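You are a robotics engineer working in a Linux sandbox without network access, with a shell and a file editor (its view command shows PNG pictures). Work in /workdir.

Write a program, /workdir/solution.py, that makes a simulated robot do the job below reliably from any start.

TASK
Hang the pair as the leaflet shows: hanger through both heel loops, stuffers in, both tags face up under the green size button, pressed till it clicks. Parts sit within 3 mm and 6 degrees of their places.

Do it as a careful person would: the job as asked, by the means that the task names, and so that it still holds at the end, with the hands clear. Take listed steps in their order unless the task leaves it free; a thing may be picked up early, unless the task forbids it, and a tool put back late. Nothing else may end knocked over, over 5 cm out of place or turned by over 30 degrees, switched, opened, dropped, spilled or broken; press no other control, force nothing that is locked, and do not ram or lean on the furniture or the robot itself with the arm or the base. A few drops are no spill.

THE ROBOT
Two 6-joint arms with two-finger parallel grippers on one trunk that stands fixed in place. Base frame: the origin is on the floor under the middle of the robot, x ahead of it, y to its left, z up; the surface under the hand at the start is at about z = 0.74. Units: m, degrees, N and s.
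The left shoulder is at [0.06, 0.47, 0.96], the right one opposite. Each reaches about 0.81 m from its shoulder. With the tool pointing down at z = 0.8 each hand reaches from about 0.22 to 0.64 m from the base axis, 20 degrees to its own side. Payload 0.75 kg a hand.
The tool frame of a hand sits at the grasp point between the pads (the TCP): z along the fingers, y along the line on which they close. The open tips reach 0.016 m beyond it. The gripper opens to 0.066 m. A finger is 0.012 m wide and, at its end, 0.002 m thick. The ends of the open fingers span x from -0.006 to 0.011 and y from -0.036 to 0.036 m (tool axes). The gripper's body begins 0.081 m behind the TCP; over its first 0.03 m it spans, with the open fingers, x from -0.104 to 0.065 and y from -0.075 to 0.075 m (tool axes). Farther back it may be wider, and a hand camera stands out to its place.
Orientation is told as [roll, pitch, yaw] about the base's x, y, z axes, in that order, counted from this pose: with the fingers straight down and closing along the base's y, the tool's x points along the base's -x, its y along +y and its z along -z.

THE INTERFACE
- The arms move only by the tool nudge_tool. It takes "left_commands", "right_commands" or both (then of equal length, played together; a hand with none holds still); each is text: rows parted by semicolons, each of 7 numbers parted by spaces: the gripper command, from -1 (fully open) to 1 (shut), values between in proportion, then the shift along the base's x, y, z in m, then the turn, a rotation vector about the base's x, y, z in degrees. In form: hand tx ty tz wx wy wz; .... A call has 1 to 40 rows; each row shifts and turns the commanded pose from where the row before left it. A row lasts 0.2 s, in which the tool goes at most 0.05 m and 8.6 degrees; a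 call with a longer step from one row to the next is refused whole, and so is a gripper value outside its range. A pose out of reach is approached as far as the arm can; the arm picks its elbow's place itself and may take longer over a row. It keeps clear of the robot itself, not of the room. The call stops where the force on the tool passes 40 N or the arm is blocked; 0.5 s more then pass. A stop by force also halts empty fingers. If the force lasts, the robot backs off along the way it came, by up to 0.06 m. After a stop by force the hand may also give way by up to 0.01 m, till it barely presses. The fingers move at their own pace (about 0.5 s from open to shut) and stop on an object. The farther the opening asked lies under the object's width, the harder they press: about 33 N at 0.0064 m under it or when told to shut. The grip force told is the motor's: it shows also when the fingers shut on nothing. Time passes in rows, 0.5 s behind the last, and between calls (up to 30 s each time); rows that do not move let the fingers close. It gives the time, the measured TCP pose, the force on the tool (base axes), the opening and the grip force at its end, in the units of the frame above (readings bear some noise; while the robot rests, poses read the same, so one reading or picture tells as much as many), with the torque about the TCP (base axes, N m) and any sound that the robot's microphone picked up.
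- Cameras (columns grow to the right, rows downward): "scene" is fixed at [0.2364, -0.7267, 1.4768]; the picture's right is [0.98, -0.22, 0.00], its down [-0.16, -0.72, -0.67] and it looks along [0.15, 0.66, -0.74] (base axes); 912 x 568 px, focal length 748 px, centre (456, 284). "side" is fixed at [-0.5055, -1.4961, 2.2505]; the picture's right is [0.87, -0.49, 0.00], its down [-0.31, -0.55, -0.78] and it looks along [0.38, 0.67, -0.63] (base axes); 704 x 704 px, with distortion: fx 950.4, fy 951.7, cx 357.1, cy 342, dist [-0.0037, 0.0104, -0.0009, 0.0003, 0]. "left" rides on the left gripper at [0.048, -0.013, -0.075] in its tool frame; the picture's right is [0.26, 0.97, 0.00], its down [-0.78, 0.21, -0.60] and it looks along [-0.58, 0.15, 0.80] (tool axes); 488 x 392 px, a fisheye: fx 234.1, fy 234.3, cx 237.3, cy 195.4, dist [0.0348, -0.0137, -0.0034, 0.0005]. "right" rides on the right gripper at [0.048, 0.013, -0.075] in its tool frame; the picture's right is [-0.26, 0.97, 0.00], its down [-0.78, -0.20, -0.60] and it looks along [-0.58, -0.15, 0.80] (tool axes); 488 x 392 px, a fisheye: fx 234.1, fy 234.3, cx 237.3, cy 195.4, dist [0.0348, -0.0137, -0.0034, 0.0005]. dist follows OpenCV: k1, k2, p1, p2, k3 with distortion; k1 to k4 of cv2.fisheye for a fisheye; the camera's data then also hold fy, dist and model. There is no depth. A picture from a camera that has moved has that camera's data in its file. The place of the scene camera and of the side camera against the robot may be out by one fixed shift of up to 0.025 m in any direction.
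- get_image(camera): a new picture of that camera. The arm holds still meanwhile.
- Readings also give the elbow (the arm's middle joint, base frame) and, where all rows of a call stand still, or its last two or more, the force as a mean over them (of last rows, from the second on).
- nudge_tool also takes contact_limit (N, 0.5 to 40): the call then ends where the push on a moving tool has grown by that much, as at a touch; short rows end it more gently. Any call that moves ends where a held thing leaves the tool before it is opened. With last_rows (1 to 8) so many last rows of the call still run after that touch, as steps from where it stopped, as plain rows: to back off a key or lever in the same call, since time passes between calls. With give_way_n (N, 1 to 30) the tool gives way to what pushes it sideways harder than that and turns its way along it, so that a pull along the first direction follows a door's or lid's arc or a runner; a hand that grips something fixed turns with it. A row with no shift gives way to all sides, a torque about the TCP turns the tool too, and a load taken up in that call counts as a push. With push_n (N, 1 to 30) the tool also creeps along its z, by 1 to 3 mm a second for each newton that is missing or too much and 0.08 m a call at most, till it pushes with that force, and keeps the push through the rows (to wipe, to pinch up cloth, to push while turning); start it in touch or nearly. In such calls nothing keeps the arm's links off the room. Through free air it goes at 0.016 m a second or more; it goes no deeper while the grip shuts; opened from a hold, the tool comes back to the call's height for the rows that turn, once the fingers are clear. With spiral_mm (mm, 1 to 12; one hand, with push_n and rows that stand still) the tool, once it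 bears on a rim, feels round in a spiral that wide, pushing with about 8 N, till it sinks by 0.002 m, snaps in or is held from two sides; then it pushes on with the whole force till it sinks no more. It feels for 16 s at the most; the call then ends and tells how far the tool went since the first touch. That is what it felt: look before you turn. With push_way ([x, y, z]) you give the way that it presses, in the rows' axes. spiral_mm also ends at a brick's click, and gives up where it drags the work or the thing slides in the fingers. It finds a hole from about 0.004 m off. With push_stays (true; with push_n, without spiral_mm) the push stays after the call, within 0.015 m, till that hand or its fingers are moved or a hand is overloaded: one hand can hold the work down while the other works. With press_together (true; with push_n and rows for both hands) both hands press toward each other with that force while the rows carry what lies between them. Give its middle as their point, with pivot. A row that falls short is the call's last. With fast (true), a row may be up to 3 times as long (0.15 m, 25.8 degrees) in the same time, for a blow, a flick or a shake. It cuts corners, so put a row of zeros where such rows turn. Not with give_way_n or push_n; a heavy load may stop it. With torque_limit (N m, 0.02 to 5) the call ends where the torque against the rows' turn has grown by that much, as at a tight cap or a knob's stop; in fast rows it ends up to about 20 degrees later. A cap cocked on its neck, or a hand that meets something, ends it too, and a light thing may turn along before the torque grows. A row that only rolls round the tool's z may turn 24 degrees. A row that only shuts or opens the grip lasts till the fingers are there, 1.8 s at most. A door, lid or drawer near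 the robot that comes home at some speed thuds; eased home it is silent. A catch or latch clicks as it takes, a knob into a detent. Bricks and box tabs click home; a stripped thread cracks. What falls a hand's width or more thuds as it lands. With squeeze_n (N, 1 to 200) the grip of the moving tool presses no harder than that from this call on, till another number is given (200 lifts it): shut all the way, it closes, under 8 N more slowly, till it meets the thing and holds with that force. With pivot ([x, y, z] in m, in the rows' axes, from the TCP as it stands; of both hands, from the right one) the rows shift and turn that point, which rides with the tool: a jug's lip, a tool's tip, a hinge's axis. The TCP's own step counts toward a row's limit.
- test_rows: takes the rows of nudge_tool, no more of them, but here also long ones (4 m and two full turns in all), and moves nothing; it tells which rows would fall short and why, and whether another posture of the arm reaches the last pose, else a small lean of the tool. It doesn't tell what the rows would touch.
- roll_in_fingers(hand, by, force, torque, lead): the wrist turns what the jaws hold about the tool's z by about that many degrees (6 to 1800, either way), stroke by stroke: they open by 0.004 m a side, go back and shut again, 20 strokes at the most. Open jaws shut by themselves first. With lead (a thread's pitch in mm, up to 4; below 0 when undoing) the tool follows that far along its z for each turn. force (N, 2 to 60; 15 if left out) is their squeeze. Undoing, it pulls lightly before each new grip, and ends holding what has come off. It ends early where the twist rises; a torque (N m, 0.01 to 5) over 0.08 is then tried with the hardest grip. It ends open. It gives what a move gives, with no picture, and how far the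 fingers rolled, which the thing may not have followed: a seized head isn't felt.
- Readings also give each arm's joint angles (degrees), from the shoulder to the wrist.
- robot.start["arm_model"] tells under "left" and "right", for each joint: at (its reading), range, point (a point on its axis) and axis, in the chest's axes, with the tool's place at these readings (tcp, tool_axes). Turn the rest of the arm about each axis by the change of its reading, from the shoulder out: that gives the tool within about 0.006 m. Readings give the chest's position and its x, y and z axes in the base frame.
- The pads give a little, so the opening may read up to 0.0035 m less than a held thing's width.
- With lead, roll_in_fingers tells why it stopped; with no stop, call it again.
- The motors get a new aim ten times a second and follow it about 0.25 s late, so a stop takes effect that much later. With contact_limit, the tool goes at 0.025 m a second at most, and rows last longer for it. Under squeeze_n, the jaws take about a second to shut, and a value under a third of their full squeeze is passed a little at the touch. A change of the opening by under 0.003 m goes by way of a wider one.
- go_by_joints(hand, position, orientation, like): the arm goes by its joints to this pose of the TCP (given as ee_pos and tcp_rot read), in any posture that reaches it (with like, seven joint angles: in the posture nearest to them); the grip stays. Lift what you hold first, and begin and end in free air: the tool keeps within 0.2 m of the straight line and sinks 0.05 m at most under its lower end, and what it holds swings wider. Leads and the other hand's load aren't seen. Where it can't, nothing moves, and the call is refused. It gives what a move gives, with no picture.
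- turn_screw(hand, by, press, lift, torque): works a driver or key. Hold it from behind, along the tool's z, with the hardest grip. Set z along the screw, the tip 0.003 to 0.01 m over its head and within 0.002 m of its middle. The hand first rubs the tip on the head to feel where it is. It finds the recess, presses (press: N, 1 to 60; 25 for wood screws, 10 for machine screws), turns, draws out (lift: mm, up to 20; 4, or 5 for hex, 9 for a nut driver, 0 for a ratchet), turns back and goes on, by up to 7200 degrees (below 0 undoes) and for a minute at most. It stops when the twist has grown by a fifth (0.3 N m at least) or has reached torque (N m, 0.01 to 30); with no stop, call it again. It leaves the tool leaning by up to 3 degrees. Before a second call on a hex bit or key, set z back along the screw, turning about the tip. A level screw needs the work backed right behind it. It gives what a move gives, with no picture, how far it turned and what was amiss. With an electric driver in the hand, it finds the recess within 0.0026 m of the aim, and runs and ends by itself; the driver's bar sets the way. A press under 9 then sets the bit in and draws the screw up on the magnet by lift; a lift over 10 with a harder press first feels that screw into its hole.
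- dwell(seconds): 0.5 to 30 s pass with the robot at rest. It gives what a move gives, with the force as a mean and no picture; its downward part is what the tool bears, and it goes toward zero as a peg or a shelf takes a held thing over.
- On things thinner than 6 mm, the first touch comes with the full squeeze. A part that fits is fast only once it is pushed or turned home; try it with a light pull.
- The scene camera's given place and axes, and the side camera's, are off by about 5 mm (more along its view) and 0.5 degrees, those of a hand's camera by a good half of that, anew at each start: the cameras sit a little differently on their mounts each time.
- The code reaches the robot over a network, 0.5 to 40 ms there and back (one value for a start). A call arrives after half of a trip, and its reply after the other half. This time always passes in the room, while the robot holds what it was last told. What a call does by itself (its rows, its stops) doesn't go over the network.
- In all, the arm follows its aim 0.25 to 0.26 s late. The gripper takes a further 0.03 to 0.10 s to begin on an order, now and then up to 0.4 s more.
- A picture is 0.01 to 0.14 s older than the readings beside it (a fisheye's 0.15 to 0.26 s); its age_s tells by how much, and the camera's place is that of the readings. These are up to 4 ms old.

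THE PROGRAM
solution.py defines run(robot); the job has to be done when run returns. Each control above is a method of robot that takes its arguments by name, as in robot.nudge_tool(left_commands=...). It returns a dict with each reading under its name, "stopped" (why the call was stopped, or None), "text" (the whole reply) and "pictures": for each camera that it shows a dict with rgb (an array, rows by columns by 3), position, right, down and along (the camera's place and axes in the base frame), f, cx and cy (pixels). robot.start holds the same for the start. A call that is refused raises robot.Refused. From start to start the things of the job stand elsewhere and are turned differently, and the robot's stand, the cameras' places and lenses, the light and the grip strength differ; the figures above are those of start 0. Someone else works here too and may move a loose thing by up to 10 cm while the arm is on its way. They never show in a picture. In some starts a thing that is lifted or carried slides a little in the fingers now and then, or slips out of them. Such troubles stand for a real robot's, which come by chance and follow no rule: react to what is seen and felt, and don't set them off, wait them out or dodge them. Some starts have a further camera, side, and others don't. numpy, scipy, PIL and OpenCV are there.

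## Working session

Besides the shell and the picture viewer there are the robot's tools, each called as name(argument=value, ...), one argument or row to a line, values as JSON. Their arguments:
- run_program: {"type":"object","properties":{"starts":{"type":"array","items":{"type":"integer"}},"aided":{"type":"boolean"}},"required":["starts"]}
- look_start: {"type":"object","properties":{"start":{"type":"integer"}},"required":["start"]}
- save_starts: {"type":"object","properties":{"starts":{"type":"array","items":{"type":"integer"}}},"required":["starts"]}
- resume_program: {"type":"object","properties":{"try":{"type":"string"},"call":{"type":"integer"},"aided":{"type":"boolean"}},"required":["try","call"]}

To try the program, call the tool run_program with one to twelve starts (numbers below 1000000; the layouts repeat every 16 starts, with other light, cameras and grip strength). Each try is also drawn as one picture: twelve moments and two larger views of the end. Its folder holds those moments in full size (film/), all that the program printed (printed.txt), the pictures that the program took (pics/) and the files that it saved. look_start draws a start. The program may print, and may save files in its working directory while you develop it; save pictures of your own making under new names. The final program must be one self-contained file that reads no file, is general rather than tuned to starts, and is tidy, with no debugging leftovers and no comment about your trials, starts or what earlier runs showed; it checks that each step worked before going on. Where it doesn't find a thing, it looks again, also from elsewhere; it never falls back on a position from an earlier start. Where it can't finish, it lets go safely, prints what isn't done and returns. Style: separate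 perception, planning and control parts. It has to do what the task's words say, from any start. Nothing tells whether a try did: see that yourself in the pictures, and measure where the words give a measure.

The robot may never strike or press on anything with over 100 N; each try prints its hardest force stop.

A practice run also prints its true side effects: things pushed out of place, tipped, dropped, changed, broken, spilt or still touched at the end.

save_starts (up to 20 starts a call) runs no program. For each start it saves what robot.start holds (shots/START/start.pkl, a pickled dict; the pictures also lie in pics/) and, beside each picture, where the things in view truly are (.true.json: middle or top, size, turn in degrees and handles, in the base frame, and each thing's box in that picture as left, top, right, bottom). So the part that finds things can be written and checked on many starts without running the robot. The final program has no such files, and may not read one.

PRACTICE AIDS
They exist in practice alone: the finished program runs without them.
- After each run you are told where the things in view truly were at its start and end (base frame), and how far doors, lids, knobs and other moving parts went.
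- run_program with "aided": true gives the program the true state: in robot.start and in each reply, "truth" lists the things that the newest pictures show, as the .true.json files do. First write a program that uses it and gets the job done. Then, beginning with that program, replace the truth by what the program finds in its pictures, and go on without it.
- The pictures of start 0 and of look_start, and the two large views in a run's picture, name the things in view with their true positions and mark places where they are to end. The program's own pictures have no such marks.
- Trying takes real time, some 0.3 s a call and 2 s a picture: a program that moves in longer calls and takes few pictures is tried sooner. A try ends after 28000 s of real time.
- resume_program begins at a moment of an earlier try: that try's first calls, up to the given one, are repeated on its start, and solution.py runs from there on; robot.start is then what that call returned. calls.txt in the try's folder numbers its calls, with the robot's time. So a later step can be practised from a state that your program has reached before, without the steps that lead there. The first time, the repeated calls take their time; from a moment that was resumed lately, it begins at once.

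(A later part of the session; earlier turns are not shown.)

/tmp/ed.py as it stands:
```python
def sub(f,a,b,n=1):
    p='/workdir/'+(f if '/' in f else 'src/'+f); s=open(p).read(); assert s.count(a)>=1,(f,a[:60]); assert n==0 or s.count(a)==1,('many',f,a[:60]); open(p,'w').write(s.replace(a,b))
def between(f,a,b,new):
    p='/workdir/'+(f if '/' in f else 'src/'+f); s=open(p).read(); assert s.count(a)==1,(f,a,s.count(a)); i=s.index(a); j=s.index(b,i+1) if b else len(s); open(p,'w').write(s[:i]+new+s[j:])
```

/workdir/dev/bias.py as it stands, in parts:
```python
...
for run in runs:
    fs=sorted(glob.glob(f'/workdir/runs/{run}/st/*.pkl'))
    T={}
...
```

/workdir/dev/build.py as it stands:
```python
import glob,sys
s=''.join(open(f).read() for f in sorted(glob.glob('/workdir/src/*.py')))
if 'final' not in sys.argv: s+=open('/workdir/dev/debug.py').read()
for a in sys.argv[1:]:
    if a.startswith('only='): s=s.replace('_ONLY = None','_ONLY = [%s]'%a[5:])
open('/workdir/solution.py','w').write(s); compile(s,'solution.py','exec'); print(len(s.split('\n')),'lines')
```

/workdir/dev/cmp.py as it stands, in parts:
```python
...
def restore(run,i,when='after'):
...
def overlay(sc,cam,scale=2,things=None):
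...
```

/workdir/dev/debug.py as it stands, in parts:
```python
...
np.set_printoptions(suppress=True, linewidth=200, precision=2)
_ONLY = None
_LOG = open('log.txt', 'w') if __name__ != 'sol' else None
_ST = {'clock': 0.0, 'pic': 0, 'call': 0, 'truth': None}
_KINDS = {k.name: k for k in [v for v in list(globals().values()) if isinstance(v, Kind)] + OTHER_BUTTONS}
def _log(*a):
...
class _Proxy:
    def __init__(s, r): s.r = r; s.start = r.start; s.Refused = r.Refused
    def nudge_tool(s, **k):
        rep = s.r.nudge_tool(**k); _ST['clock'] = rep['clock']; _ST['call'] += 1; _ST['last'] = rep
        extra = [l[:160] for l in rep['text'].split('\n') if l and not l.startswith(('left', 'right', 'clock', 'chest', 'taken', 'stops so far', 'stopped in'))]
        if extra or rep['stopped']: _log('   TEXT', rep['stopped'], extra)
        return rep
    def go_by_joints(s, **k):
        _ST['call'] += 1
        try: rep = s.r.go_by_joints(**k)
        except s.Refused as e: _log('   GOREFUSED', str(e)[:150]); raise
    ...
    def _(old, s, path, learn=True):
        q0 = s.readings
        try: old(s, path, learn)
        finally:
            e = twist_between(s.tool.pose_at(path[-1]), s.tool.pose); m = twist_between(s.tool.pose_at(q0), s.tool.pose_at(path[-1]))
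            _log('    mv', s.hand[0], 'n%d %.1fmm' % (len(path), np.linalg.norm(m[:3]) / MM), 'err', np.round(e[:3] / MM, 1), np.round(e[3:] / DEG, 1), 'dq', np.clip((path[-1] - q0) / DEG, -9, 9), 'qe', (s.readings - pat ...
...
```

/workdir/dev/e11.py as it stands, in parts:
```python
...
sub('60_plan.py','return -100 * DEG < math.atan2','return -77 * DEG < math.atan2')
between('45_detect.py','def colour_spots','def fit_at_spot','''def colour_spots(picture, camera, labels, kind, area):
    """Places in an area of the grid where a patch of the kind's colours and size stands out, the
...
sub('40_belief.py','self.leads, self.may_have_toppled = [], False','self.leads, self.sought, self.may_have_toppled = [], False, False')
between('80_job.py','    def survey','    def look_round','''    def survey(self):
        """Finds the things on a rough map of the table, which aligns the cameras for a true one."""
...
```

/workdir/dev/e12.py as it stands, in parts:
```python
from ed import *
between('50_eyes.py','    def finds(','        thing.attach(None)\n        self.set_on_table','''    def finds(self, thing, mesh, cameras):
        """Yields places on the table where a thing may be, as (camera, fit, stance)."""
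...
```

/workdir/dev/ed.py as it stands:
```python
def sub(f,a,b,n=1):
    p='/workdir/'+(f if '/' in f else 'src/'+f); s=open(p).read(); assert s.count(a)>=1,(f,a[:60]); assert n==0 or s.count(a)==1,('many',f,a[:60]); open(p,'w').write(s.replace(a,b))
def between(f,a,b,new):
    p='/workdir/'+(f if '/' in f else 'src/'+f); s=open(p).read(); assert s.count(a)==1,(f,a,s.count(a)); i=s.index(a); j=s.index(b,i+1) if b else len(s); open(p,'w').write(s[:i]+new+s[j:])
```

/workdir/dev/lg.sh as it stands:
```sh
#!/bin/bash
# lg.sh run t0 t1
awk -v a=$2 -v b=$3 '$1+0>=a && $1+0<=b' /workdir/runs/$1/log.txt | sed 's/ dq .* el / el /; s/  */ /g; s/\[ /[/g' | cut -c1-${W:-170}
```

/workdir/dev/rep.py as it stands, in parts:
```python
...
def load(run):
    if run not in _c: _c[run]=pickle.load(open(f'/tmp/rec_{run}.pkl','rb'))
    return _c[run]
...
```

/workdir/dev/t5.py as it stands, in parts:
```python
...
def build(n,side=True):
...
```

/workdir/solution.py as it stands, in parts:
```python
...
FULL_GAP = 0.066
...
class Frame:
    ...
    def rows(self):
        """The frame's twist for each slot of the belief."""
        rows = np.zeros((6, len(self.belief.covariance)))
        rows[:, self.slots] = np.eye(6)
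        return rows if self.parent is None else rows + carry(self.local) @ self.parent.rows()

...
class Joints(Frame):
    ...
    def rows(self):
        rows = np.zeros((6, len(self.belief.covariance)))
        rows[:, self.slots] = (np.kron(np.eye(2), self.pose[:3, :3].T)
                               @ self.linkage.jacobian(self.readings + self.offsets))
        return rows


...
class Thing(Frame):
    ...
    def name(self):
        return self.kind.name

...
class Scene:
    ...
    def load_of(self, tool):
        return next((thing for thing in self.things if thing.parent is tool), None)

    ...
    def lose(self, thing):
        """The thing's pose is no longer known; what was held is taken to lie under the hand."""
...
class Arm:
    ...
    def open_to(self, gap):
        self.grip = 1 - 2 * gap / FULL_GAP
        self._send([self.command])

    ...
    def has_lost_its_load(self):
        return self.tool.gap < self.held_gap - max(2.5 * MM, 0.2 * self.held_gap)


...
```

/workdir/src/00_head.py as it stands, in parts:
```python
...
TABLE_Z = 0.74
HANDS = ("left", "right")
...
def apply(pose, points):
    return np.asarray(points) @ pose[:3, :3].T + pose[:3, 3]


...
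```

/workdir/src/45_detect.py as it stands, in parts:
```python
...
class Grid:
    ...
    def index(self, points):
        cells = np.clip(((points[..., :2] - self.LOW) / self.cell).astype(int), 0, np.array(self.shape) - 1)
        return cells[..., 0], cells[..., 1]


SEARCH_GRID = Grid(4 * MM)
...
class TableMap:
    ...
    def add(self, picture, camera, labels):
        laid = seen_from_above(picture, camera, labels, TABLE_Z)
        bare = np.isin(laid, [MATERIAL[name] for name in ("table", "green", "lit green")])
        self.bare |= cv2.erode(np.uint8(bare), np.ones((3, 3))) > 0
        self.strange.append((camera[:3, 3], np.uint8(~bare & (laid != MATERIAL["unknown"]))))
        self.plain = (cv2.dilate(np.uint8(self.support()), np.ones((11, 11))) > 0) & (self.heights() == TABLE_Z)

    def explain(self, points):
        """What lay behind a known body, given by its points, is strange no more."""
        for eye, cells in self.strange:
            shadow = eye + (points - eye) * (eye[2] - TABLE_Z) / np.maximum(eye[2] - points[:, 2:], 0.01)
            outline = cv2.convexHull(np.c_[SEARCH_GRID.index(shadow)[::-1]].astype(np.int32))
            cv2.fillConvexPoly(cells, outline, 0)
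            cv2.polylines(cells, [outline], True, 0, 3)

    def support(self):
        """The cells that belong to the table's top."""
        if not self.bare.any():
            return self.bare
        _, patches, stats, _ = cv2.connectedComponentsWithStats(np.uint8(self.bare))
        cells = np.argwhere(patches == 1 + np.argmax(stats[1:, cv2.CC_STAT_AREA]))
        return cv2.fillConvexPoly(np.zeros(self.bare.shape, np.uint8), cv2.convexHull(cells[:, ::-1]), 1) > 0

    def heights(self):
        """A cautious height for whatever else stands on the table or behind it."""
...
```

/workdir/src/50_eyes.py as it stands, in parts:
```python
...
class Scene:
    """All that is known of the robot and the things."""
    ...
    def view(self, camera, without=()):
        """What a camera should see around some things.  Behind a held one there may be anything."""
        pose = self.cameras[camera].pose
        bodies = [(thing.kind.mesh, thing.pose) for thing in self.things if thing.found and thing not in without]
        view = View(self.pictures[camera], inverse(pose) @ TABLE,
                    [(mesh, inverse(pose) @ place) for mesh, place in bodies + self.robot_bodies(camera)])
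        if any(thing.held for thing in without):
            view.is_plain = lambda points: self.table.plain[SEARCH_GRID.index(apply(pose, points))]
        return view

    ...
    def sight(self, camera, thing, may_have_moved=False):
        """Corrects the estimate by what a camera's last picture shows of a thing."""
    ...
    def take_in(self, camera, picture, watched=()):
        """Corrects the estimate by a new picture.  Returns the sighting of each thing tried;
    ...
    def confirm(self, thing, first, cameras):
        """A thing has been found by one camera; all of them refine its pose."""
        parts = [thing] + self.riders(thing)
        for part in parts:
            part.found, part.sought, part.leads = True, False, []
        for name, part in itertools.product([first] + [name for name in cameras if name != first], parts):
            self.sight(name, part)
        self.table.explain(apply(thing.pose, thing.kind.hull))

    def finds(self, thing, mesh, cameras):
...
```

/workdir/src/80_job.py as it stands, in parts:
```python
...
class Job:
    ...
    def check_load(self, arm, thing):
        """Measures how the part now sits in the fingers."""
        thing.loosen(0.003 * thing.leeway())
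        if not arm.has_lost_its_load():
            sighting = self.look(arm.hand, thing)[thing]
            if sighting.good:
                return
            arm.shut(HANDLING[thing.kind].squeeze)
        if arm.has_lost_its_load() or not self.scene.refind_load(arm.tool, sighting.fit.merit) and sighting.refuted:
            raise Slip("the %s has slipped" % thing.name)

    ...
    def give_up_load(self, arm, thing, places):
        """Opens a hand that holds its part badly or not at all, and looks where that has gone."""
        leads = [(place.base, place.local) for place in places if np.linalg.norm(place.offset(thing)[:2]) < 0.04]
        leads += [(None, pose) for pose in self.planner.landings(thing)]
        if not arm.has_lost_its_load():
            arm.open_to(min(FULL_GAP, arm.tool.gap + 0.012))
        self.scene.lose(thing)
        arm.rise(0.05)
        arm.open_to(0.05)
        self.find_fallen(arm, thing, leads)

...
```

View /workdir/v/o.png

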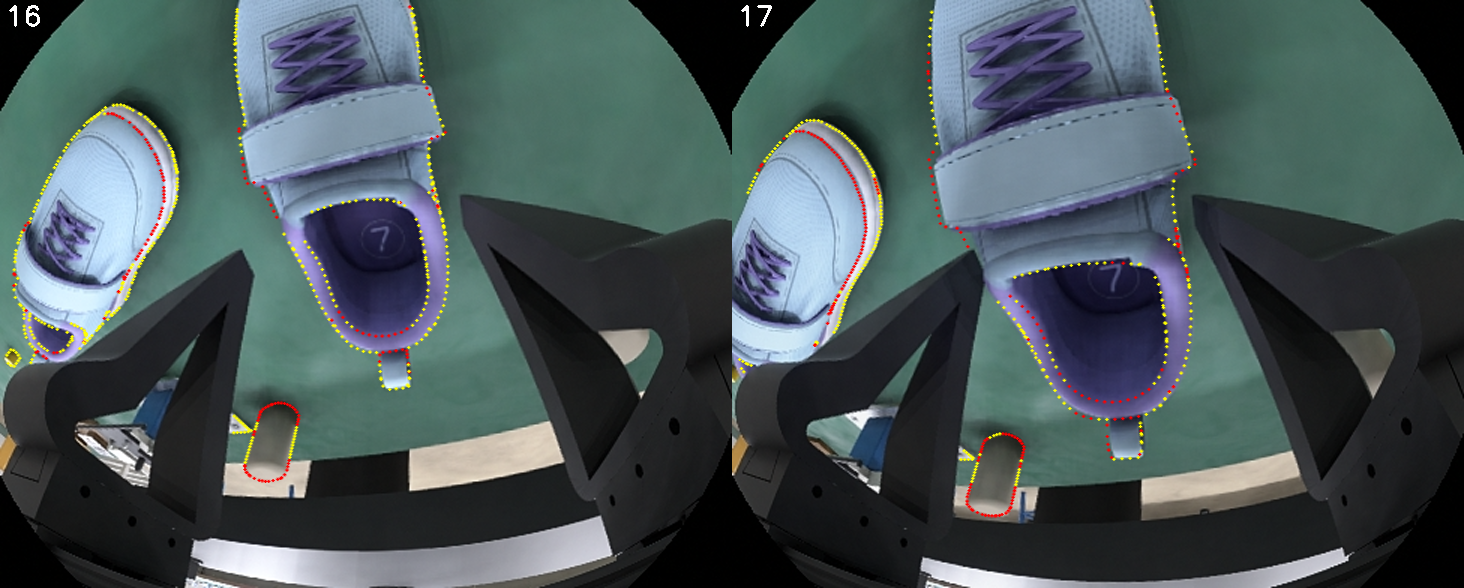

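```bash
cd /workdir/dev; cat > pl.py <<'E'
from cmp import *
import collections
old=Scene.view
def new(self,camera,without=()):
    v=old(self,camera,without); pose=self.cameras[camera].pose
    if without: v.is_plain=lambda points: self.table.plain[SEARCH_GRID.index(apply(pose, points))]
    return v
R=collections.defaultdict(list)
for run in sys.argv[1:]:
    for f in sorted(glob.glob(f'/workdir/runs/{run}/st/*.pkl'))[::2]:
        i=int(f[-7:-4]); res=[]
        for fn in (old,new):
            Scene.view=fn; sc,d,pic=restore(run,i,'before'); out=sc.take_in(d['camera'],pic,[sc.things[k] for k in d['watched']])
            res.append({sc.things.index(t):(t.name,x.fit.merit,x.fit.count,x.good,x.refuted,x.hidden) for t,x in out.items() if not t.held})
        for k in res[0]:
            if k in res[1]: R[res[0][k][0],d['camera'] in HANDS].append(res[0][k][1:]+res[1][k][1:])
for k,v in sorted(R.items()):
    v=np.array(v,float); m=v[:,4]==0
    if m.any(): print(k,len(v),'merit %.3f %.3f count %.0f %.0f good %d %d refuted %d %d'%(v[m,0].mean(),v[m,5].mean(),v[m,1].mean(),v[m,6].mean(),v[:,2].sum(),v[:,7].sum(),v[:,3].sum(),v[:,8].sum()))
E
(python pl.py 028_start23 028_start24 028_start26 > /tmp/d1.txt 2>&1 &); python pl.py 028_start25 028_start28 028_start29 > /tmp/d2.txt 2>&1; sleep 20; paste /tmp/d1.txt <(cut -d')' -f2 /tmp/d2.txt)
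```

```text
('barcode tag', False) 25 merit 0.635 0.635 count 78 78 good 22 22 refuted 0 0	 23 merit 0.632 0.632 count 93 93 good 23 23 refuted 0 0
('barcode tag', True) 73 merit 0.651 0.651 count 182 182 good 34 34 refuted 0 0	 96 merit 0.648 0.648 count 182 182 good 61 61 refuted 0 0
('green button', False) 25 merit 0.450 0.450 count 26 26 good 9 9 refuted 0 0	 23 merit 0.506 0.506 count 31 31 good 22 22 refuted 0 0
('green button', True) 17 merit 0.465 0.463 count 58 58 good 14 14 refuted 0 0	 31 merit 0.545 0.544 count 51 51 good 17 17 refuted 0 0
('hanger', False) 25 merit 0.474 0.474 count 95 95 good 15 15 refuted 0 0	 23 merit 0.536 0.536 count 135 135 good 22 22 refuted 0 0
('hanger', True) 99 merit 0.593 0.593 count 156 156 good 84 84 refuted 0 0	 132 merit 0.594 0.594 count 144 144 good 95 96 refuted 0 0
('jig', False) 25 merit 0.639 0.639 count 129 129 good 20 20 refuted 0 0	 23 merit 0.666 0.666 count 230 230 good 23 23 refuted 0 0
('jig', True) 107 merit 0.528 0.530 count 172 170 good 83 83 refuted 1 1	 144 merit 0.542 0.544 count 155 153 good 115 115 refuted 0 0
('kraft tag', False) 25 merit 0.505 0.505 count 83 83 good 20 20 refuted 0 0	 23 merit 0.556 0.556 count 104 104 good 22 22 refuted 0 0
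('kraft tag', True) 75 merit 0.638 0.638 count 155 155 good 35 35 refuted 0 0	 81 merit 0.569 0.570 count 179 179 good 40 40 refuted 0 0
('left shoe', False) 24 merit 0.475 0.475 count 194 194 good 15 15 refuted 0 0	 23 merit 0.524 0.524 count 237 237 good 23 23 refuted 0 0
('left shoe', True) 114 merit 0.447 0.452 count 181 179 good 83 84 refuted 0 0	 126 merit 0.432 0.446 count 151 148 good 88 87 refuted 0 0
('red button', False) 25 merit 0.294 0.294 count 16 16 good 5 5 refuted 0 0	 23 merit 0.446 0.446 count 22 22 good 18 18 refuted 0 0
('red button', True) 2 merit 0.793 0.793 count 31 31 good 1 1 refuted 0 0	 4 merit 0.788 0.788 count 52 52 good 3 3 refuted 0 0
('rest', False) 25 merit 0.427 0.427 count 142 142 good 25 25 refuted 0 0	 23 merit 0.518 0.518 count 145 145 good 23 23 refuted 0 0
('rest', True) 95 merit 0.528 0.527 count 120 120 good 41 41 refuted 0 0	 120 merit 0.510 0.509 count 131 131 good 71 71 refuted 1 1
('right shoe', False) 25 merit 0.389 0.389 count 121 121 good 17 17 refuted 0 0	 22 merit 0.509 0.509 count 256 256 good 22 22 refuted 0 0
('right shoe', True) 116 merit 0.423 0.433 count 154 151 good 89 90 refuted 0 0	 124 merit 0.442 0.451 count 170 168 good 80 81 refuted 0 0
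('stuffer', False) 49 merit 0.382 0.382 count 35 35 good 24 24 refuted 0 0	 46 merit 0.434 0.434 count 39 39 good 38 38 refuted 0 0
('stuffer', True) 177 merit 0.465 0.464 count 59 57 good 91 92 refuted 1 0	 198 merit 0.443 0.437 count 50 49 good 81 82 refuted 0 0
('yellow button', False) 25 merit 0.352 0.352 count 19 19 good 10 10 refuted 0 0	 23 merit 0.475 0.475 count 23 23 good 16 16 refuted 0 0
('yellow button', True) 6 merit 0.784 0.784 count 54 54 good 2 2 refuted 0 0	 6 merit 0.695 0.695 count 34 34 good 4 4 refuted 0 0
```

```bash
cd /workdir/dev; cat > e13.py <<'E'
from ed import *
sub('50_eyes.py','"""What a camera should see around some things.  Behind a held one there may be anything."""','"""What a camera should see around some things; behind them there may be more than the table."""')
sub('50_eyes.py','if any(thing.held for thing in without):','if without:')
sub('50_eyes.py','''            part.found, part.sought, part.leads = True, False, []
''','''            part.found, part.sought, part.leads = True, False, []
            self.table.explain(apply(part.pose, part.kind.hull))
''')
sub('50_eyes.py','''            self.sight(name, part)
        self.table.explain(apply(thing.pose, thing.kind.hull))
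''','''            self.sight(name, part)
''')
sub('45_detect.py','''        self.plain = (cv2.dilate(np.uint8(self.support()), np.ones((11, 11))) > 0) & (self.heights() == TABLE_Z)
''','''        self._mark_plain()
''')
sub('45_detect.py','''            cv2.polylines(cells, [outline], True, 0, 3)
''','''            cv2.polylines(cells, [outline], True, 0, 3)
        self._mark_plain()

    def _mark_plain(self):
        self.plain = (cv2.dilate(np.uint8(self.support()), np.ones((11, 11))) > 0) & (self.heights() == TABLE_Z)
''')
E
python e13.py; (python det.py 23 $(seq 100 118) > /tmp/d1.txt 2>&1 &) ; python det.py $(seq 129 148) > /tmp/d2.txt 2>&1; sleep 10; cat /tmp/d1.txt /tmp/d2.txt | grep -v "\[\]$" | grep -v "UNSEEN red"; cd ..; for r in "028_start23 165 182" "028_start25 198 216" "028_start27 210 222" "017_start3 400 415"; do echo == $r; dev/lg.sh $r | cut -c1-150; done
```

```text
145 1 8s [ 0.35 -0.76  1.54] L[ 46. -45.] ['MISS green button']
== 028_start23 165 182
 166.7 mv r n22 238.2mm err [-0.6 -0.2 -0.1] [-0.2 0.1 -0.1] el 77 F [-8.6, -5.3, -3.9]
 166.7 pic 24 call 62 right 0.2s rig:0.49/260/2 jig:-0.18/10/0! stu:0.32/64/1 *lef:0.59/252/1
 169.7 mv r n8 45.7mm err [0.1 -0.1 -0.1] [-0.1 0.1 0.1] el 80 F [-5.1, -3.6, -2.8]
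 169.7 pic 25 call 64 right 0.1s rig:0.47/251/1 jig:-0.23/6/0! stu:0.19/70/0! *lef:0.56/234/1
 169.7 steered [-0.03 -0.15 0.26] [-0.15 0.05 0.03]
 172.1 mv r n5 30.3mm err [-0.6 -0.2 0.5] [-0. 0. 0.1] el 82 F [-6.6, -3.6, -2.5]
 172.1 pic 26 call 66 right 0.5s rig:0.34/155/0 jig:-0.35/2/0! stu:0.16/65/1! *lef:0.42/235/2
 172.1 steered [-0.78 -0.27 0.64] [-0.3 -0.05 0.2 ]
 174.0 shut 25 gap 55.1 22.8
 174.0 pic 27 call 68 right 0.8s *lef:0.42/228/2 rig:0.35/160/0 stu:0.18/33/1!
 174.0 in hand [0.81 0.25 1.2 ] [0.82 0.11 0.28] gap 55.1
 177.2 mv r n3 25.0mm err [0.1 -0. 0.9] [0.1 0.1 0.1] el 81 F [-3.0, -1.9, -0.9]
 177.2 BRINGFAIL the left shoe has slipped
 177.2 SETBACK left shoe : the left shoe has slipped
 177.2 UNLOAD left shoe
 178.7 shut 25 gap 33.1 23.2
 180.1 TEXT stopped in row 5 (right hand): the held thing left the tool; the commanded pose is now the measured one []
 180.8 mv r n6 50.0mm err [2. 1. -36.] [0.4 -0.7 0.2] el 80 F [7.1, 2.6, -0.2]
 180.8 UNLOADFAIL the right arm was stopped: stopped in row 5 (right hand): the held thing left the tool; the commanded pose is now the measured one
== 028_start25 198 216
 200.0 mv r n36 244.1mm err [0.2 -0.6 3. ] [-0. -0. 0.2] el 80 F [-10.0, -6.5, -3.1]
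 200.0 pic 37 call 93 right 0.1s jig:0.71/74/0 lef:-0.30/3/0! stu:-0.17/12/0! *rig:0.60/260/2
 202.9 mv r n8 49.2mm err [-0.8 -0.2 0.4] [-0. 0.1 0.1] el 82 F [-6.3, -3.8, -2.7]
 202.9 pic 38 call 95 right 0.1s jig:0.68/38/0 *rig:0.57/260/2
 202.9 steered [-1.27 -0.59 0.19] [0.33 0.16 0.26]
 205.2 mv r n5 30.2mm err [0.4 0.5 -0.2] [-0. 0. 0.2] el 82 F [7.0, 2.0, -2.3]
 205.2 pic 39 call 97 right 0.1s jig:0.57/27/0 *rig:0.50/246/2
 205.2 steered [-0.28 0.53 -0.16] [0.04 0.27 0.16]
 206.9 shut 25 gap 55.1 22.9
 206.9 pic 40 call 99 right 0.1s *rig:0.48/226/0 jig:0.59/27/0
 206.9 in hand [-0.26 -0.34 -0.16] [0.35 -0.5 0.24] gap 55.1
 210.6 GOSTOP stopped (right hand): the held thing left the tool; the commanded pose is now the measured one
 210.6 mv r n3 25.0mm err [2.1 -1. 6.1] [0.2 -0.5 -0.1] el 81 F [2.3, 0.3, -0.3]
 210.6 BRINGFAIL the right shoe has slipped
 210.6 SETBACK right shoe : the right shoe has slipped
 210.6 UNLOAD right shoe
 211.5 shut 25 gap 0.0 16.4
 213.9 mv r n6 50.0mm err [-0. 0. 1.5] [-0.1 0.1 -0.1] el 78 F [8.5, 6.3, 0.7]
 215.0 pic 41 call 105 right 0.1s jig:0.67/88/0 stu:0.61/17/0
 215.0 pic 42 call 106 scene 0.2s res:0.54/25/0 lef:0.43/60/0 jig:0.67/100/0 han:0.78/27/0 stu:0.61/70/0 bar:0.71/15/0 kra:0.47/34/0 gre:-0.02/30/1!
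 215.0 pic 43 call 107 side 0.2s res:0.35/260/0 lef:0.59/260/1 jig:0.69/245/0 han:0.60/177/1 kra:0.68/167/0 stu:0.59/64/0 bar:0.67/148/0 stu:0.33/23/1
 215.0 discover right shoe ['right', 'scene', 'side'] True [462. -201. 740.] -157 tilt 1
== 028_start27 210 222
 211.4 shut 25 gap 54.7 22.6
 211.4 pic 45 call 110 right 0.4s *lef:0.36/205/1 rig:-0.24/5/0!
 211.4 in hand [-0.47 0.41 -0.68] [0.21 0.37 0.31] gap 54.7
 213.5 mv r n3 25.0mm err [-0.5 -0. -1.9] [0.1 0.1 -0.3] el 116 F [4.8, 0.1, -3.7]
 213.5 pic 46 call 112 right 0.4s *lef:0.37/209/0 rig:0.33/41/0
 213.5 in hand [-0.43 0.33 -0.69] [0.26 0.35 0.35] gap 54.7
 216.4 TEXT stopped in row 9 (right hand): the held thing left the tool; the commanded pose is now the measured one []
 217.1 mv r n31 444.5mm err [10.6 -439.8 30.9] [2.1 1.1 -58.1] el 111 F [2.7, -0.3, -2.1]
 217.1 BRINGFAIL the right arm was stopped: stopped in row 9 (right hand): the held thing left the tool; the commanded pose is now the measured one
 218.0 shut 25 gap 0.7 0.0
 218.0 SETBACK left shoe : the left shoe has slipped
 218.0 UNLOAD left shoe
 218.9 shut 25 gap 0.7 0.1
 221.3 mv r n6 50.0mm err [-0.5 0. 0.7] [-0. 0. 0.1] el 106 F [-0.7, 0.2, -1.6]
== 017_start3 400 415
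 403.2 mv r n17 146.5mm err [0.8 0.8 1.4] [-0.1 0. 0.1] el 86 F [5.9, 4.1, 0.9]
 403.2 pic 105 call 255 right 0.2s *stu:0.55/107/3 rig:0.48/176/6 lef:0.40/260/2 han:0.58/127/2 jig:0.49/168/1 stu:0.50/46/0
 403.2 in hand [-1.28 -0.02 4.18] [-0.05 0.55 0.31] gap 29.8
 405.2 mv r n3 16.3mm err [1. -0.3 0.8] [-0. -0.1 -0.1] el 88 F [1.1, 1.7, -1.8]
 406.4 mv r n1 0.9mm err [0. -0. -0.] [-0.1 -0. -0.1] el 88 F [0.2, -0.6, -1.7]
 406.4 pic 106 call 258 right 0.2s *stu:0.61/108/0 rig:0.48/163/3 lef:0.41/260/3 han:0.59/146/2 jig:0.47/185/1 stu:0.50/47/0
 406.4 in hand [-1.4 -0.07 4.4 ] [-0.11 0.47 -0.01] gap 29.8
 406.4 steered [0.52 -0.84 0.64] [0.12 0.31 0.35]
 409.4 TEXT stopped in row 11 (right hand): the held thing left the tool; the commanded pose is now the measured one ['stopped in row 11 (right hand):
 409.4 mv r n8 48.7mm err [0.1 -0.7 0.1] [0.1 0.1 -0.1] el 92 F [-2.9, -2.2, -0.6]
 409.4 steered [-0.04 -0.74 0.18] [0.08 0.04 -0.14]
 409.4 BRINGFAIL the right arm was stopped: stopped in row 11 (right hand): the held thing left the tool; the commanded pose is now the measured one
 410.3 shut 12 gap 2.0 1.3
 410.3 SETBACK stuffer : the stuffer has slipped
 410.3 UNLOAD stuffer
 411.2 shut 12 gap 0.1 26.0
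 414.3 mv r n5 40.0mm err [4. 2.2 9.6] [0.6 -1. 0.3] el 89 F [11.5, 8.8, 1.1]
 414.3 pic 107 call 264 scene 0.3s res:0.26/71/0! rig:0.53/260/1 lef:0.50/118/0 jig:0.73/260/0 han:0.73/117/1 bar:0.67/118/0 kra:0.61/74/0
```

```bash
cd /workdir/dev; cat > e14.py <<'E'
from ed import *
sub('80_job.py','''        if not arm.has_lost_its_load():
            arm.open_to(min(FULL_GAP, arm.tool.gap + 0.012))
        self.scene.lose(thing)
''','''        arm.open_to(min(FULL_GAP, arm.tool.gap + 0.012))
        self.scene.lose(thing)
''')
sub('dev/debug.py','''    def nudge_tool(s, **k):
        rep = s.r.nudge_tool(**k);''','''    def nudge_tool(s, **k):
        drop = _ST.pop('drop', None)
        if drop:
            key = drop + '_commands'; rows = k[key].split('; '); n = _RNG.integers(2, max(3, len(rows) - 4)); g = max(-1, 1 - 2 * (_ST['last'][drop + '_finger_gap'] + 0.008) / FULL_GAP)
            k[key] = '; '.join(rows[:n] + ['%.3f ' % g + r.split(' ', 1)[1] for r in rows[n:n + 3]])
            rep = dict(s.r.nudge_tool(**k)); rep['stopped'] = 'TESTDROP row %d of %d at %s' % (n, len(rows), rep[drop + '_ee_pos'])
        else: rep = s.r.nudge_tool(**k)
        _ST['x'] = 0;''')
sub('dev/debug.py','_ONLY = None\n','_ONLY = None\n_DROP = []\n_RNG = np.random.default_rng(int(re.findall(r"\\d+", os.getcwd() + "0")[-1]))\n')
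sub('dev/debug.py','''        q0 = s.readings
''','''        q0 = s.readings; load = s.scene.load_of(s.tool)
        if load and len(path) > 9 and load.name.split()[-1] in _DROP: _DROP.remove(load.name.split()[-1]); _ST['drop'] = s.hand
''')
sub('dev/build.py',"open('/workdir/solution.py'","    if a.startswith('drop='): s=s.replace('_DROP = []','_DROP = %r'%a[5:].split(','))\nopen('/workdir/solution.py'")
E
python e14.py; cd ..; python dev/build.py drop=hanger,stuffer,tag,button
```

```text
2786 lines
```

run_program(
  starts=[30,31,32,33],
  aided=true,
)

```text
start 30: the program ran to its end; ended at 530 s after 299 calls; force stops 0; side effects: none; picture: runs/029_start30/film.png
truly, at the start (base frame, m): studded hanger middle [0.354, 0.127, 0.771], turned -95.0 degrees; kraft tag middle [0.354, 0.027, 0.763], turned -95.0 degrees; barcode tag middle [0.348, -0.038, 0.763], turned -95.0 degrees; light blue trainer middle [0.555, -0.525, 0.782], turned -75.0 degrees; pulp stuffer middle [0.544, -0.038, 0.772], turned 25.0 degrees; light blue trainer middle [0.495, -0.405, 0.782], turned 88.0 degrees; pulp stuffer middle [0.358, -0.34, 0.772], turned -49.0 degrees; green size button middle [0.479, -0.12, 0.748], turned -49.0 degrees; tag rest middle [0.357, 0.062, 0.751], turned -95.0 degrees; yellow size button middle [0.52, 0.12, 0.748], turned -90.0 degrees; red size button middle [0.56, 0.18, 0.748], turned -90.0 degrees; shoe strap middle [0.485, -0.404, 0.802], turned to -0.0 degrees (shut 0.0, open 110.0)
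truly, at the end (base frame, m): studded hanger middle [0.406, -0.15, 0.819], turned -90.0 degrees; kraft tag middle [0.354, 0.027, 0.763], turned -95.0 degrees; barcode tag middle [0.348, -0.038, 0.763], turned -95.0 degrees; light blue trainer middle [0.532, -0.107, 0.782], turned -90.0 degrees; pulp stuffer middle [0.384, -0.258, 0.755], turned -78.0 degrees; light blue trainer middle [0.533, -0.193, 0.782], turned -89.0 degrees; pulp stuffer middle [0.497, -0.106, 0.795], turned 90.0 degrees; green size button middle [0.454, -0.289, 0.748], turned -180.0 degrees; tag rest middle [0.357, 0.062, 0.751], turned -95.0 degrees
truly, parts that move: shoe strap turns from 0 (shut) to 110 (open) degrees: -0 at the start, -0 to -0 on the way, -0 at the end; shoe strap turns from 0 (shut) to 110 (open) degrees: -0 at the start, -0 to -0 on the way, -0 at the end; shoe strap turns from 0 (shut) to 110 (open) degrees: -0 at the start, -0 to -0 on the way, -0 at the end; shoe strap turns from 0 (shut) to 110 (open) degrees: -0 at the start, -0 to -0 on the way, -0 at the end; shoe strap turns from 0 (shut) to 110 (open) degrees: -0 at the start, -0 to -0 on the way, -0 at the end; shoe strap turns from 0 (shut) to 110 (open) degrees: -0 at the start, -0 to -0 on the way, -0 at the end; shoe strap turns from 0 (shut) to 110 (open) degrees: -0 at the start, -0 to -0 on the way, -0 at the end; shoe strap turns from 0 (shut) to 110 (open) degrees: -0 at the start, -0 to -0 on the way, -0 at the end
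Not done: stuffer, kraft tag, barcode tag, green button

start 31: the program ran to its end; ended at 1621 s after 873 calls; force stops 0; side effects: none; picture: runs/029_start31/film.png
truly, at the start (base frame, m): studded hanger middle [0.425, 0.331, 0.771], turned -101.0 degrees; kraft tag middle [0.414, 0.231, 0.763], turned -101.0 degrees; barcode tag middle [0.401, 0.167, 0.763], turned -101.0 degrees; light blue trainer middle [0.47, -0.47, 0.782], turned -109.0 degrees; pulp stuffer middle [0.446, -0.225, 0.772], turned 59.0 degrees; light blue trainer middle [0.57, -0.256, 0.782], turned -169.0 degrees; pulp stuffer middle [0.42, -0.155, 0.772], turned -62.0 degrees; green size button middle [0.519, -0.037, 0.748], turned -175.0 degrees; shoe strap middle [0.571, -0.266, 0.802], turned to -0.0 degrees (shut 0.0, open 110.0); tag rest middle [0.421, 0.265, 0.751], turned -101.0 degrees; shoe strap middle [0.479, -0.472, 0.802], turned to -0.0 degrees (shut 0.0, open 110.0)
truly, at the end (base frame, m): studded hanger middle [0.456, -0.049, 0.819], turned -91.0 degrees; kraft tag middle [0.371, 0.22, 0.753], turned -80.0 degrees; barcode tag middle [0.401, 0.167, 0.763], turned -101.0 degrees; light blue trainer middle [0.582, -0.008, 0.782], turned -89.0 degrees; pulp stuffer middle [0.549, -0.007, 0.795], turned 91.0 degrees; light blue trainer middle [0.582, -0.092, 0.782], turned -90.0 degrees; pulp stuffer middle [0.547, -0.093, 0.795], turned -90.0 degrees; green size button middle [0.339, -0.032, 0.748], turned 170.0 degrees; tag rest middle [0.42, 0.265, 0.751], turned -101.0 degrees
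truly, parts that move: shoe strap turns from 0 (shut) to 110 (open) degrees: -0 at the start, -0 to -0 on the way, -0 at the end; shoe strap turns from 0 (shut) to 110 (open) degrees: -0 at the start, -0 to -0 on the way, -0 at the end; shoe strap turns from 0 (shut) to 110 (open) degrees: -0 at the start, -0 to -0 on the way, -0 at the end; shoe strap turns from 0 (shut) to 110 (open) degrees: -0 at the start, -0 to -0 on the way, -0 at the end; shoe strap turns from 0 (shut) to 110 (open) degrees: -0 at the start, -0 to -0 on the way, -0 at the end; shoe strap turns from 0 (shut) to 110 (open) degrees: -0 at the start, -0 to -0 on the way, -0 at the end; shoe strap turns from 0 (shut) to 110 (open) degrees: -0 at the start, -0 to -0 on the way, -0 at the end; shoe strap turns from 0 (shut) to 110 (open) degrees: -0 at the start, -0 to -0 on the way, -0 at the end
Not done: kraft tag, barcode tag, green button

start 32: the program ran to its end; ended at 681 s after 354 calls; force stops 0; side effects: none; picture: runs/029_start32/film.png
truly, at the start (base frame, m): studded hanger middle [0.297, 0.316, 0.771], turned -97.0 degrees; kraft tag middle [0.294, 0.216, 0.763], turned -97.0 degrees; barcode tag middle [0.285, 0.152, 0.763], turned -97.0 degrees; light blue trainer middle [0.358, -0.362, 0.782], turned 13.0 degrees; pulp stuffer middle [0.355, -0.174, 0.772], turned 108.0 degrees; light blue trainer middle [0.47, 0.087, 0.782], turned 1.0 degrees; pulp stuffer middle [0.251, -0.248, 0.772], turned -116.0 degrees; green size button middle [0.201, 0.334, 0.748], turned -103.0 degrees; shoe strap middle [0.47, 0.096, 0.802], turned to -0.0 degrees (shut 0.0, open 110.0); yellow size button middle [0.42, 0.22, 0.748], turned -90.0 degrees; tag rest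 middle [0.298, 0.251, 0.751], turned -97.0 degrees; red size button middle [0.46, 0.28, 0.748], turned -90.0 degrees; shoe strap middle [0.356, -0.353, 0.802], turned to -0.0 degrees (shut 0.0, open 110.0)
truly, at the end (base frame, m): studded hanger middle [0.306, -0.05, 0.819], turned -90.0 degrees; kraft tag middle [0.296, 0.192, 0.757], turned -97.0 degrees; barcode tag middle [0.285, 0.152, 0.763], turned -97.0 degrees; light blue trainer middle [0.431, -0.006, 0.782], turned -89.0 degrees; pulp stuffer middle [0.397, -0.006, 0.795], turned 90.0 degrees; light blue trainer middle [0.432, -0.093, 0.782], turned -89.0 degrees; pulp stuffer middle [0.398, -0.091, 0.795], turned -91.0 degrees; green size button middle [0.201, 0.334, 0.748], turned -103.0 degrees; tag rest middle [0.298, 0.251, 0.751], turned -97.0 degrees; shoe strap middle [0.442, -0.093, 0.802], turned to -0.0 degrees (shut 0.0, open 110.0); yellow size button middle [0.42, 0.22, 0.748], turned -90.0 degrees
truly, parts that move: shoe strap turns from 0 (shut) to 110 (open) degrees: -0 at the start, -0 to -0 on the way, -0 at the end; shoe strap turns from 0 (shut) to 110 (open) degrees: -0 at the start, -0 to -0 on the way, -0 at the end; shoe strap turns from 0 (shut) to 110 (open) degrees: -0 at the start, -0 to -0 on the way, -0 at the end; shoe strap turns from 0 (shut) to 110 (open) degrees: -0 at the start, -0 to -0 on the way, -0 at the end; shoe strap turns from 0 (shut) to 110 (open) degrees: -0 at the start, -0 to -0 on the way, -0 at the end; shoe strap turns from 0 (shut) to 110 (open) degrees: -0 at the start, -0 to -0 on the way, -0 at the end; shoe strap turns from 0 (shut) to 110 (open) degrees: -0 at the start, -0 to -0 on the way, -0 at the end; shoe strap turns from 0 (shut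) to 110 (open) degrees: -0 at the start, -0 to -0 on the way, -0 at the end
Not done: kraft tag, barcode tag, green button

start 33: the program ran to its end; ended at 1317 s after 572 calls; force stops 0; side effects: none; picture: runs/029_start33/film.png
truly, at the start (base frame, m): studded hanger middle [0.352, 0.294, 0.771], turned -81.0 degrees; kraft tag middle [0.377, 0.196, 0.763], turned -81.0 degrees; barcode tag middle [0.387, 0.132, 0.763], turned -81.0 degrees; light blue trainer middle [0.434, -0.474, 0.782], turned -94.0 degrees; pulp stuffer middle [0.261, -0.169, 0.772], turned 27.0 degrees; light blue trainer middle [0.401, -0.258, 0.782], turned -164.0 degrees; pulp stuffer middle [0.601, -0.306, 0.772], turned 46.0 degrees; green size button middle [0.262, 0.268, 0.748], turned 163.0 degrees; shoe strap middle [0.403, -0.267, 0.802], turned to -0.0 degrees (shut 0.0, open 110.0); tag rest middle [0.372, 0.231, 0.751], turned -81.0 degrees; shoe strap middle [0.444, -0.474, 0.802], turned to -0.0 degrees (shut 0.0, open 110.0); yellow size button middle [0.47, 0.22, 0.748], turned -90.0 degrees; red size button middle [0.51, 0.28, 0.748], turned -90.0 degrees
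truly, at the end (base frame, m): studded hanger middle [0.408, 0.215, 0.766], turned -80.0 degrees; kraft tag middle [0.4, 0.198, 0.761], turned -68.0 degrees; barcode tag middle [0.387, 0.132, 0.763], turned -81.0 degrees; light blue trainer middle [0.434, -0.474, 0.782], turned -94.0 degrees; pulp stuffer middle [0.261, -0.169, 0.772], turned 27.0 degrees; light blue trainer middle [0.401, -0.258, 0.782], turned -164.0 degrees; pulp stuffer middle [0.601, -0.306, 0.772], turned 46.0 degrees; green size button middle [0.262, 0.268, 0.748], turned 163.0 degrees; shoe strap middle [0.403, -0.267, 0.802], turned to -0.0 degrees (shut 0.0, open 110.0); tag rest middle [0.372, 0.231, 0.751], turned -81.0 degrees
truly, parts that move: shoe strap turns from 0 (shut) to 110 (open) degrees: -0 at the start, -0 to -0 on the way, -0 at the end; shoe strap turns from 0 (shut) to 110 (open) degrees: -0 at the start, -0 to -0 on the way, -0 at the end; shoe strap turns from 0 (shut) to 110 (open) degrees: -0 at the start, -0 to -0 on the way, -0 at the end
Not done: hanger, left shoe, right shoe, stuffer, stuffer, kraft tag, barcode tag, green button
```

```bash
cd /workdir; cat > dev/dl.sh <<'E'
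#!/bin/bash
# dl.sh RUN : from first drop on, condensed
grep -E "TESTDROP|SETBACK|PLACED|CARRY|EXC|UNLOAD|discover|END" /workdir/runs/$1/log.txt | grep -v "^   0.0" | grep -v "BRINGFAIL" | sed "s/\[\]//; s/'//g; s/  */ /g; s/ call [0-9]*//; s/ roll 0//" | awk -v t0=${2:-0} '$1>=t0' | cut -c1-${W:-150} | head -${N:-30}
E
chmod +x dev/dl.sh; N=22 dev/dl.sh 029_start33; echo; grep -h -A6 TESTDROP runs/029_start3[012]/log.txt | grep -E "TEXT" | cut -c1-100; N=40 dev/dl.sh 029_start30 330
```

```text
 21.3 discover green button [scene, side] True [263. 266. 740.] 0 tilt 0
 21.3 CARRY hanger left final tip [-28. 0. 9.] lean 25b cost 2.9 from [379. 295. 762.] 9 to [383. -53. 810.] 0
 49.1 TEXT TESTDROP row 10 of 23 at [0.398, 0.1365, 0.8636] 
 51.2 SETBACK hanger : the hanger has slipped
 51.2 UNLOAD hanger
 57.3 discover hanger [left, scene, side] False [428. 121. 740.] 3 tilt 0
 65.6 discover kraft tag [side, scene] True [686. 522. 740.] 93 tilt 0
 75.7 discover hanger [scene, side] False [428. 121. 740.] 3 tilt 0
 83.4 discover hanger [left] False [428. 121. 740.] 3 tilt 0
 95.8 discover hanger [right] False [428. 121. 740.] 3 tilt 0
 99.9 discover hanger [right] False [428. 121. 740.] 3 tilt 0
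 109.3 discover hanger [left] False [428. 121. 740.] 3 tilt 0
 116.2 discover hanger [left] False [428. 121. 740.] 3 tilt 0
 129.0 discover hanger [right] False [428. 121. 740.] 3 tilt 0
 138.2 discover hanger [left] False [428. 121. 740.] 3 tilt 0
 150.5 discover hanger [right] False [428. 121. 740.] 3 tilt 0
 163.9 discover hanger [left] False [428. 121. 740.] 3 tilt 0
 177.2 discover hanger [right] False [428. 121. 740.] 3 tilt 0
 181.3 discover hanger [right] False [428. 121. 740.] 3 tilt 0
 188.9 discover hanger [scene, side] False [428. 121. 740.] 3 tilt 0
 195.9 discover hanger [left] False [428. 121. 740.] 3 tilt 0
 207.6 discover hanger [right] False [428. 121. 740.] 3 tilt 0

  44.4    TEXT TESTDROP row 2 of 20 at [0.3532, 0.1209, 0.8541] []
 139.0    TEXT TESTDROP row 16 of 28 at [0.3985, -0.2572, 0.9249] []
 182.1    TEXT TESTDROP row 15 of 24 at [0.4601, -0.2931, 0.8436] ['heard: thud']
  54.5    TEXT TESTDROP row 4 of 25 at [0.5127, -0.0327, 0.8696] []
 174.2    TEXT TESTDROP row 19 of 40 at [0.4404, 0.2908, 0.8759] ['heard: thud']
 571.8    TEXT TESTDROP row 3 of 40 at [0.4529, -0.2269, 0.9053] []
  44.9    TEXT TESTDROP row 6 of 22 at [0.3447, 0.2234, 0.8509] []
 225.6    TEXT TESTDROP row 13 of 20 at [0.3606, -0.2145, 0.8287] []
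 460.3    TEXT TESTDROP row 6 of 23 at [0.3018, 0.1854, 0.8533] []
 348.4 PLACED right shoe 0.4 mm 0.5 0.6 deg [ 0.72 -0.63 -0.59]
 348.4 CARRY stuffer right final tip [ 0. 0. 52.] lean 20b cost 1.6 from [ 365. -335. 740.] 43 to [ 502. -101. 763.] -179
 389.7 PLACED stuffer 1.4 mm 0.1 1.9 deg [-0.21 -0.31 0.32]
 403.8 SETBACK stuffer : no hand can bring the stuffer
 414.9 SETBACK stuffer : no hand can bring the stuffer
 425.2 SETBACK stuffer : no hand can bring the stuffer
 436.4 SETBACK stuffer : no hand can bring the stuffer
 447.2 SETBACK stuffer : no hand can bring the stuffer
 458.2 SETBACK stuffer : no hand can bring the stuffer
 468.2 SETBACK stuffer : no hand can bring the stuffer
 478.2 SETBACK stuffer : no hand can bring the stuffer
 488.6 SETBACK stuffer : no hand can bring the stuffer
 499.3 SETBACK stuffer : no hand can bring the stuffer
 510.4 SETBACK stuffer : no hand can bring the stuffer
 521.1 SETBACK stuffer : no hand can bring the stuffer
 529.1 END cpu 141 pics 125 calls 299
```

```bash
cd /workdir; N=14 dev/dl.sh 029_start30 135; echo; N=22 dev/dl.sh 029_start31 570; echo;  N=8 dev/dl.sh 029_start32 460; for s in 30 31 32 33; do ls runs/029_start$s/st | tail -1; done; grep -E "pic .* left" runs/029_start33/log.txt | sed -n '6,9p' | cut -c1-60;  grep -E "pic .* left" runs/029_start32/log.txt | awk '$1>460' | head -3 | cut -c1-60; grep -E "pic .* (left|right)" runs/029_start31/log.txt | awk '$1>571' | head -4 | cut -c1-60; grep -E "pic .* (left|right)" runs/029_start30/log.txt | awk '$1>390' | head -2 | cut -c1-60
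```

```text
 139.0 TEXT TESTDROP row 16 of 28 at [0.3985, -0.2572, 0.9249] 
 142.3 SETBACK left shoe : the stuffer has slipped
 142.3 UNLOAD stuffer
 148.2 discover stuffer [right, scene, side] True [ 359. -261. 755.] 107 tilt 90
 152.8 CARRY green button right aside tip [0. 0. 6.] lean 5b cost 5.5 from [ 482. -113. 740.] -1 to [ 460. -285. 740.] 15
 182.1 TEXT TESTDROP row 15 of 24 at [0.4601, -0.2931, 0.8436] [heard: thud]
 184.2 SETBACK left shoe : the green button has slipped
 184.2 UNLOAD green button
 189.7 discover green button [right, scene, side] True [ 602. -253. 740.] 0 tilt 0
 192.9 CARRY left shoe right final tip [64. 0. 48.] lean 25b cost 1.9 from [ 482. -541. 740.] 15 to [ 454. -100. 740.] 0
 264.8 PLACED left shoe 0.5 mm 0.1 0.4 deg [-0.01 0.47 -0.43]
 264.8 CARRY green button right aside tip [0. 0. 7.] lean 20c cost 1.9 from [ 603. -252. 740.] 1 to [ 460. -285. 740.] -30
 300.4 PLACED green button 1.4 mm 0.0 0.5 deg [-0.64 1.19 0.2 ]
 300.4 CARRY right shoe right final tip [64. 0. 48.] lean 10b cost 0.8 from [ 583. -401. 740.] 179 to [ 456. -186. 740.] 1

 571.8 TEXT TESTDROP row 3 of 40 at [0.4529, -0.2269, 0.9053] 
 574.6 SETBACK stuffer : the stuffer has slipped
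 574.6 UNLOAD stuffer
 579.8 discover stuffer [right, scene, side] True [ 438. -230. 740.] 144 tilt 1
 582.8 CARRY stuffer right final tip [ 0. 0. 52.] lean 40c cost 7.0 from [ 438. -230. 740.] 144 to [542. -13. 764.] -180
 636.5 PLACED stuffer 1.1 mm 0.1 1.8 deg [-0.28 0.11 -0.18]
 636.5 CARRY stuffer right final tip [ 0. 0. 52.] lean 20b cost 2.7 from [ 414. -159. 740.] 27 to [542. -98. 764.] 1
 703.3 PLACED stuffer 0.8 mm 0.4 1.6 deg [0.82 0.19 0.21]
 710.6 discover kraft tag [scene, side] False [430. 223. 762.] -12 tilt 0
 716.9 discover kraft tag [left] False [430. 223. 762.] -12 tilt 0
 720.1 discover kraft tag [left] False [430. 223. 762.] -12 tilt 0
 724.6 discover kraft tag [left] False [430. 223. 762.] -12 tilt 0
 736.0 discover kraft tag [right] False [430. 223. 762.] -12 tilt 0
 740.1 discover kraft tag [right] False [430. 223. 762.] -12 tilt 0
 752.3 discover kraft tag [left] False [430. 223. 762.] -12 tilt 0
 756.2 discover kraft tag [left] False [430. 223. 762.] -12 tilt 0
 766.7 discover kraft tag [right] False [430. 223. 762.] -12 tilt 0
 770.5 discover kraft tag [right] False [430. 223. 762.] -12 tilt 0
 775.9 discover kraft tag [right] False [430. 223. 762.] -12 tilt 0
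 779.9 discover kraft tag [right] False [430. 223. 762.] -12 tilt 0
 787.4 discover kraft tag [scene, side] False [430. 223. 762.] -12 tilt 0
 794.1 discover kraft tag [left] False [430. 223. 762.] -12 tilt 0

 460.3 TEXT TESTDROP row 6 of 23 at [0.3018, 0.1854, 0.8533] 
 464.6 SETBACK kraft tag : the kraft tag has slipped
 464.6 UNLOAD kraft tag
 469.7 discover kraft tag [left, scene, side] True [322. 187. 754.] -8 tilt 24
 486.2 SETBACK kraft tag : no hand can bring the kraft tag
 505.2 SETBACK kraft tag : no hand can bring the kraft tag
 524.1 SETBACK kraft tag : no hand can bring the kraft tag
 543.0 SETBACK kraft tag : no hand can bring the kraft tag
125.pkl
311.pkl
137.pkl
179.pkl
  57.3   pic 9 call 29 left 0.1s res:0.58/254/1 jig:0.66/240
  83.4   pic 16 call 41 left 0.2s res:0.60/260/1 jig:0.69/90
 109.3   pic 19 call 52 left 0.1s res:0.49/171/0 bar:0.59/26
 116.2   pic 20 call 55 left 0.3s res:0.12/150/1!! bar:0.58/
 469.7   pic 100 call 260 left 0.3s res:0.59/260/1 lef:0.57/
 479.2   pic 104 call 266 left 0.2s res:0.52/260/2 lef:0.55/
 498.2   pic 107 call 274 left 0.2s res:0.53/260/2 lef:0.54/
 579.8   pic 113 call 325 right 0.1s rig:0.50/236/0 lef:0.51
 595.6   pic 117 call 333 right 0.1s rig:0.50/114/0 *stu:0.7
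 600.7   pic 118 call 337 right 0.1s rig:0.53/131/0 stu:0.74
 604.1   pic 119 call 340 right 0.1s stu:0.51/106/3 rig:0.46
 401.0   pic 89 call 226 right 0.2s res:0.67/28/0 jig:0.70/1
 403.8   pic 90 call 228 right 0.3s rig:0.48/260/1 han:0.67/
```

```bash
cd /workdir/dev; cat > mv.py <<'E'
# mv.py RUN:PIC[o] ... raw (or overlay) pictures in a sheet
from cmp import *
ims=[]; W,H=610,490
for a in sys.argv[1:]:
    run,i=a.split(':'); sc,d,pic=restore(run,int(i.rstrip('o'))); s=min(W/pic.width,H/pic.height)
    im=overlay(sc,d['camera'],s) if i.endswith('o') else cv2.resize(pic.rgb,None,fx=s,fy=s,interpolation=cv2.INTER_CUBIC)
    c=np.zeros((H,W,3),np.uint8); c[:im.shape[0],:im.shape[1]]=im[:H,:W]; cv2.putText(c,a[-12:],(5,20),0,.6,(255,255,255),2); ims.append(c)
n=min(3,len(ims)) if len(ims)!=4 else 2
while len(ims)%n: ims.append(0*ims[0])
cv2.imwrite('/workdir/v/o.png',np.vstack([np.hstack(ims[k:k+n]) for k in range(0,len(ims),n)])[...,::-1])
E
grep -E "pic .* left" ../runs/029_start31/log.txt | awk '$1>712' | head -3 | cut -c1-60; python mv.py 029_start33:16 029_start33:19 029_start32:104o 029_start30:89o 029_start31:139 029_start31:140
```

```text
 716.9   pic 145 call 423 left 0.2s res:0.44/260/3 lef:-0.17
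 720.1   pic 146 call 425 left 0.1s res:0.65/64/0 lef:0.51/2
 724.6   pic 147 call 428 left 0.2s res:0.41/134/2 lef:0.51/
```

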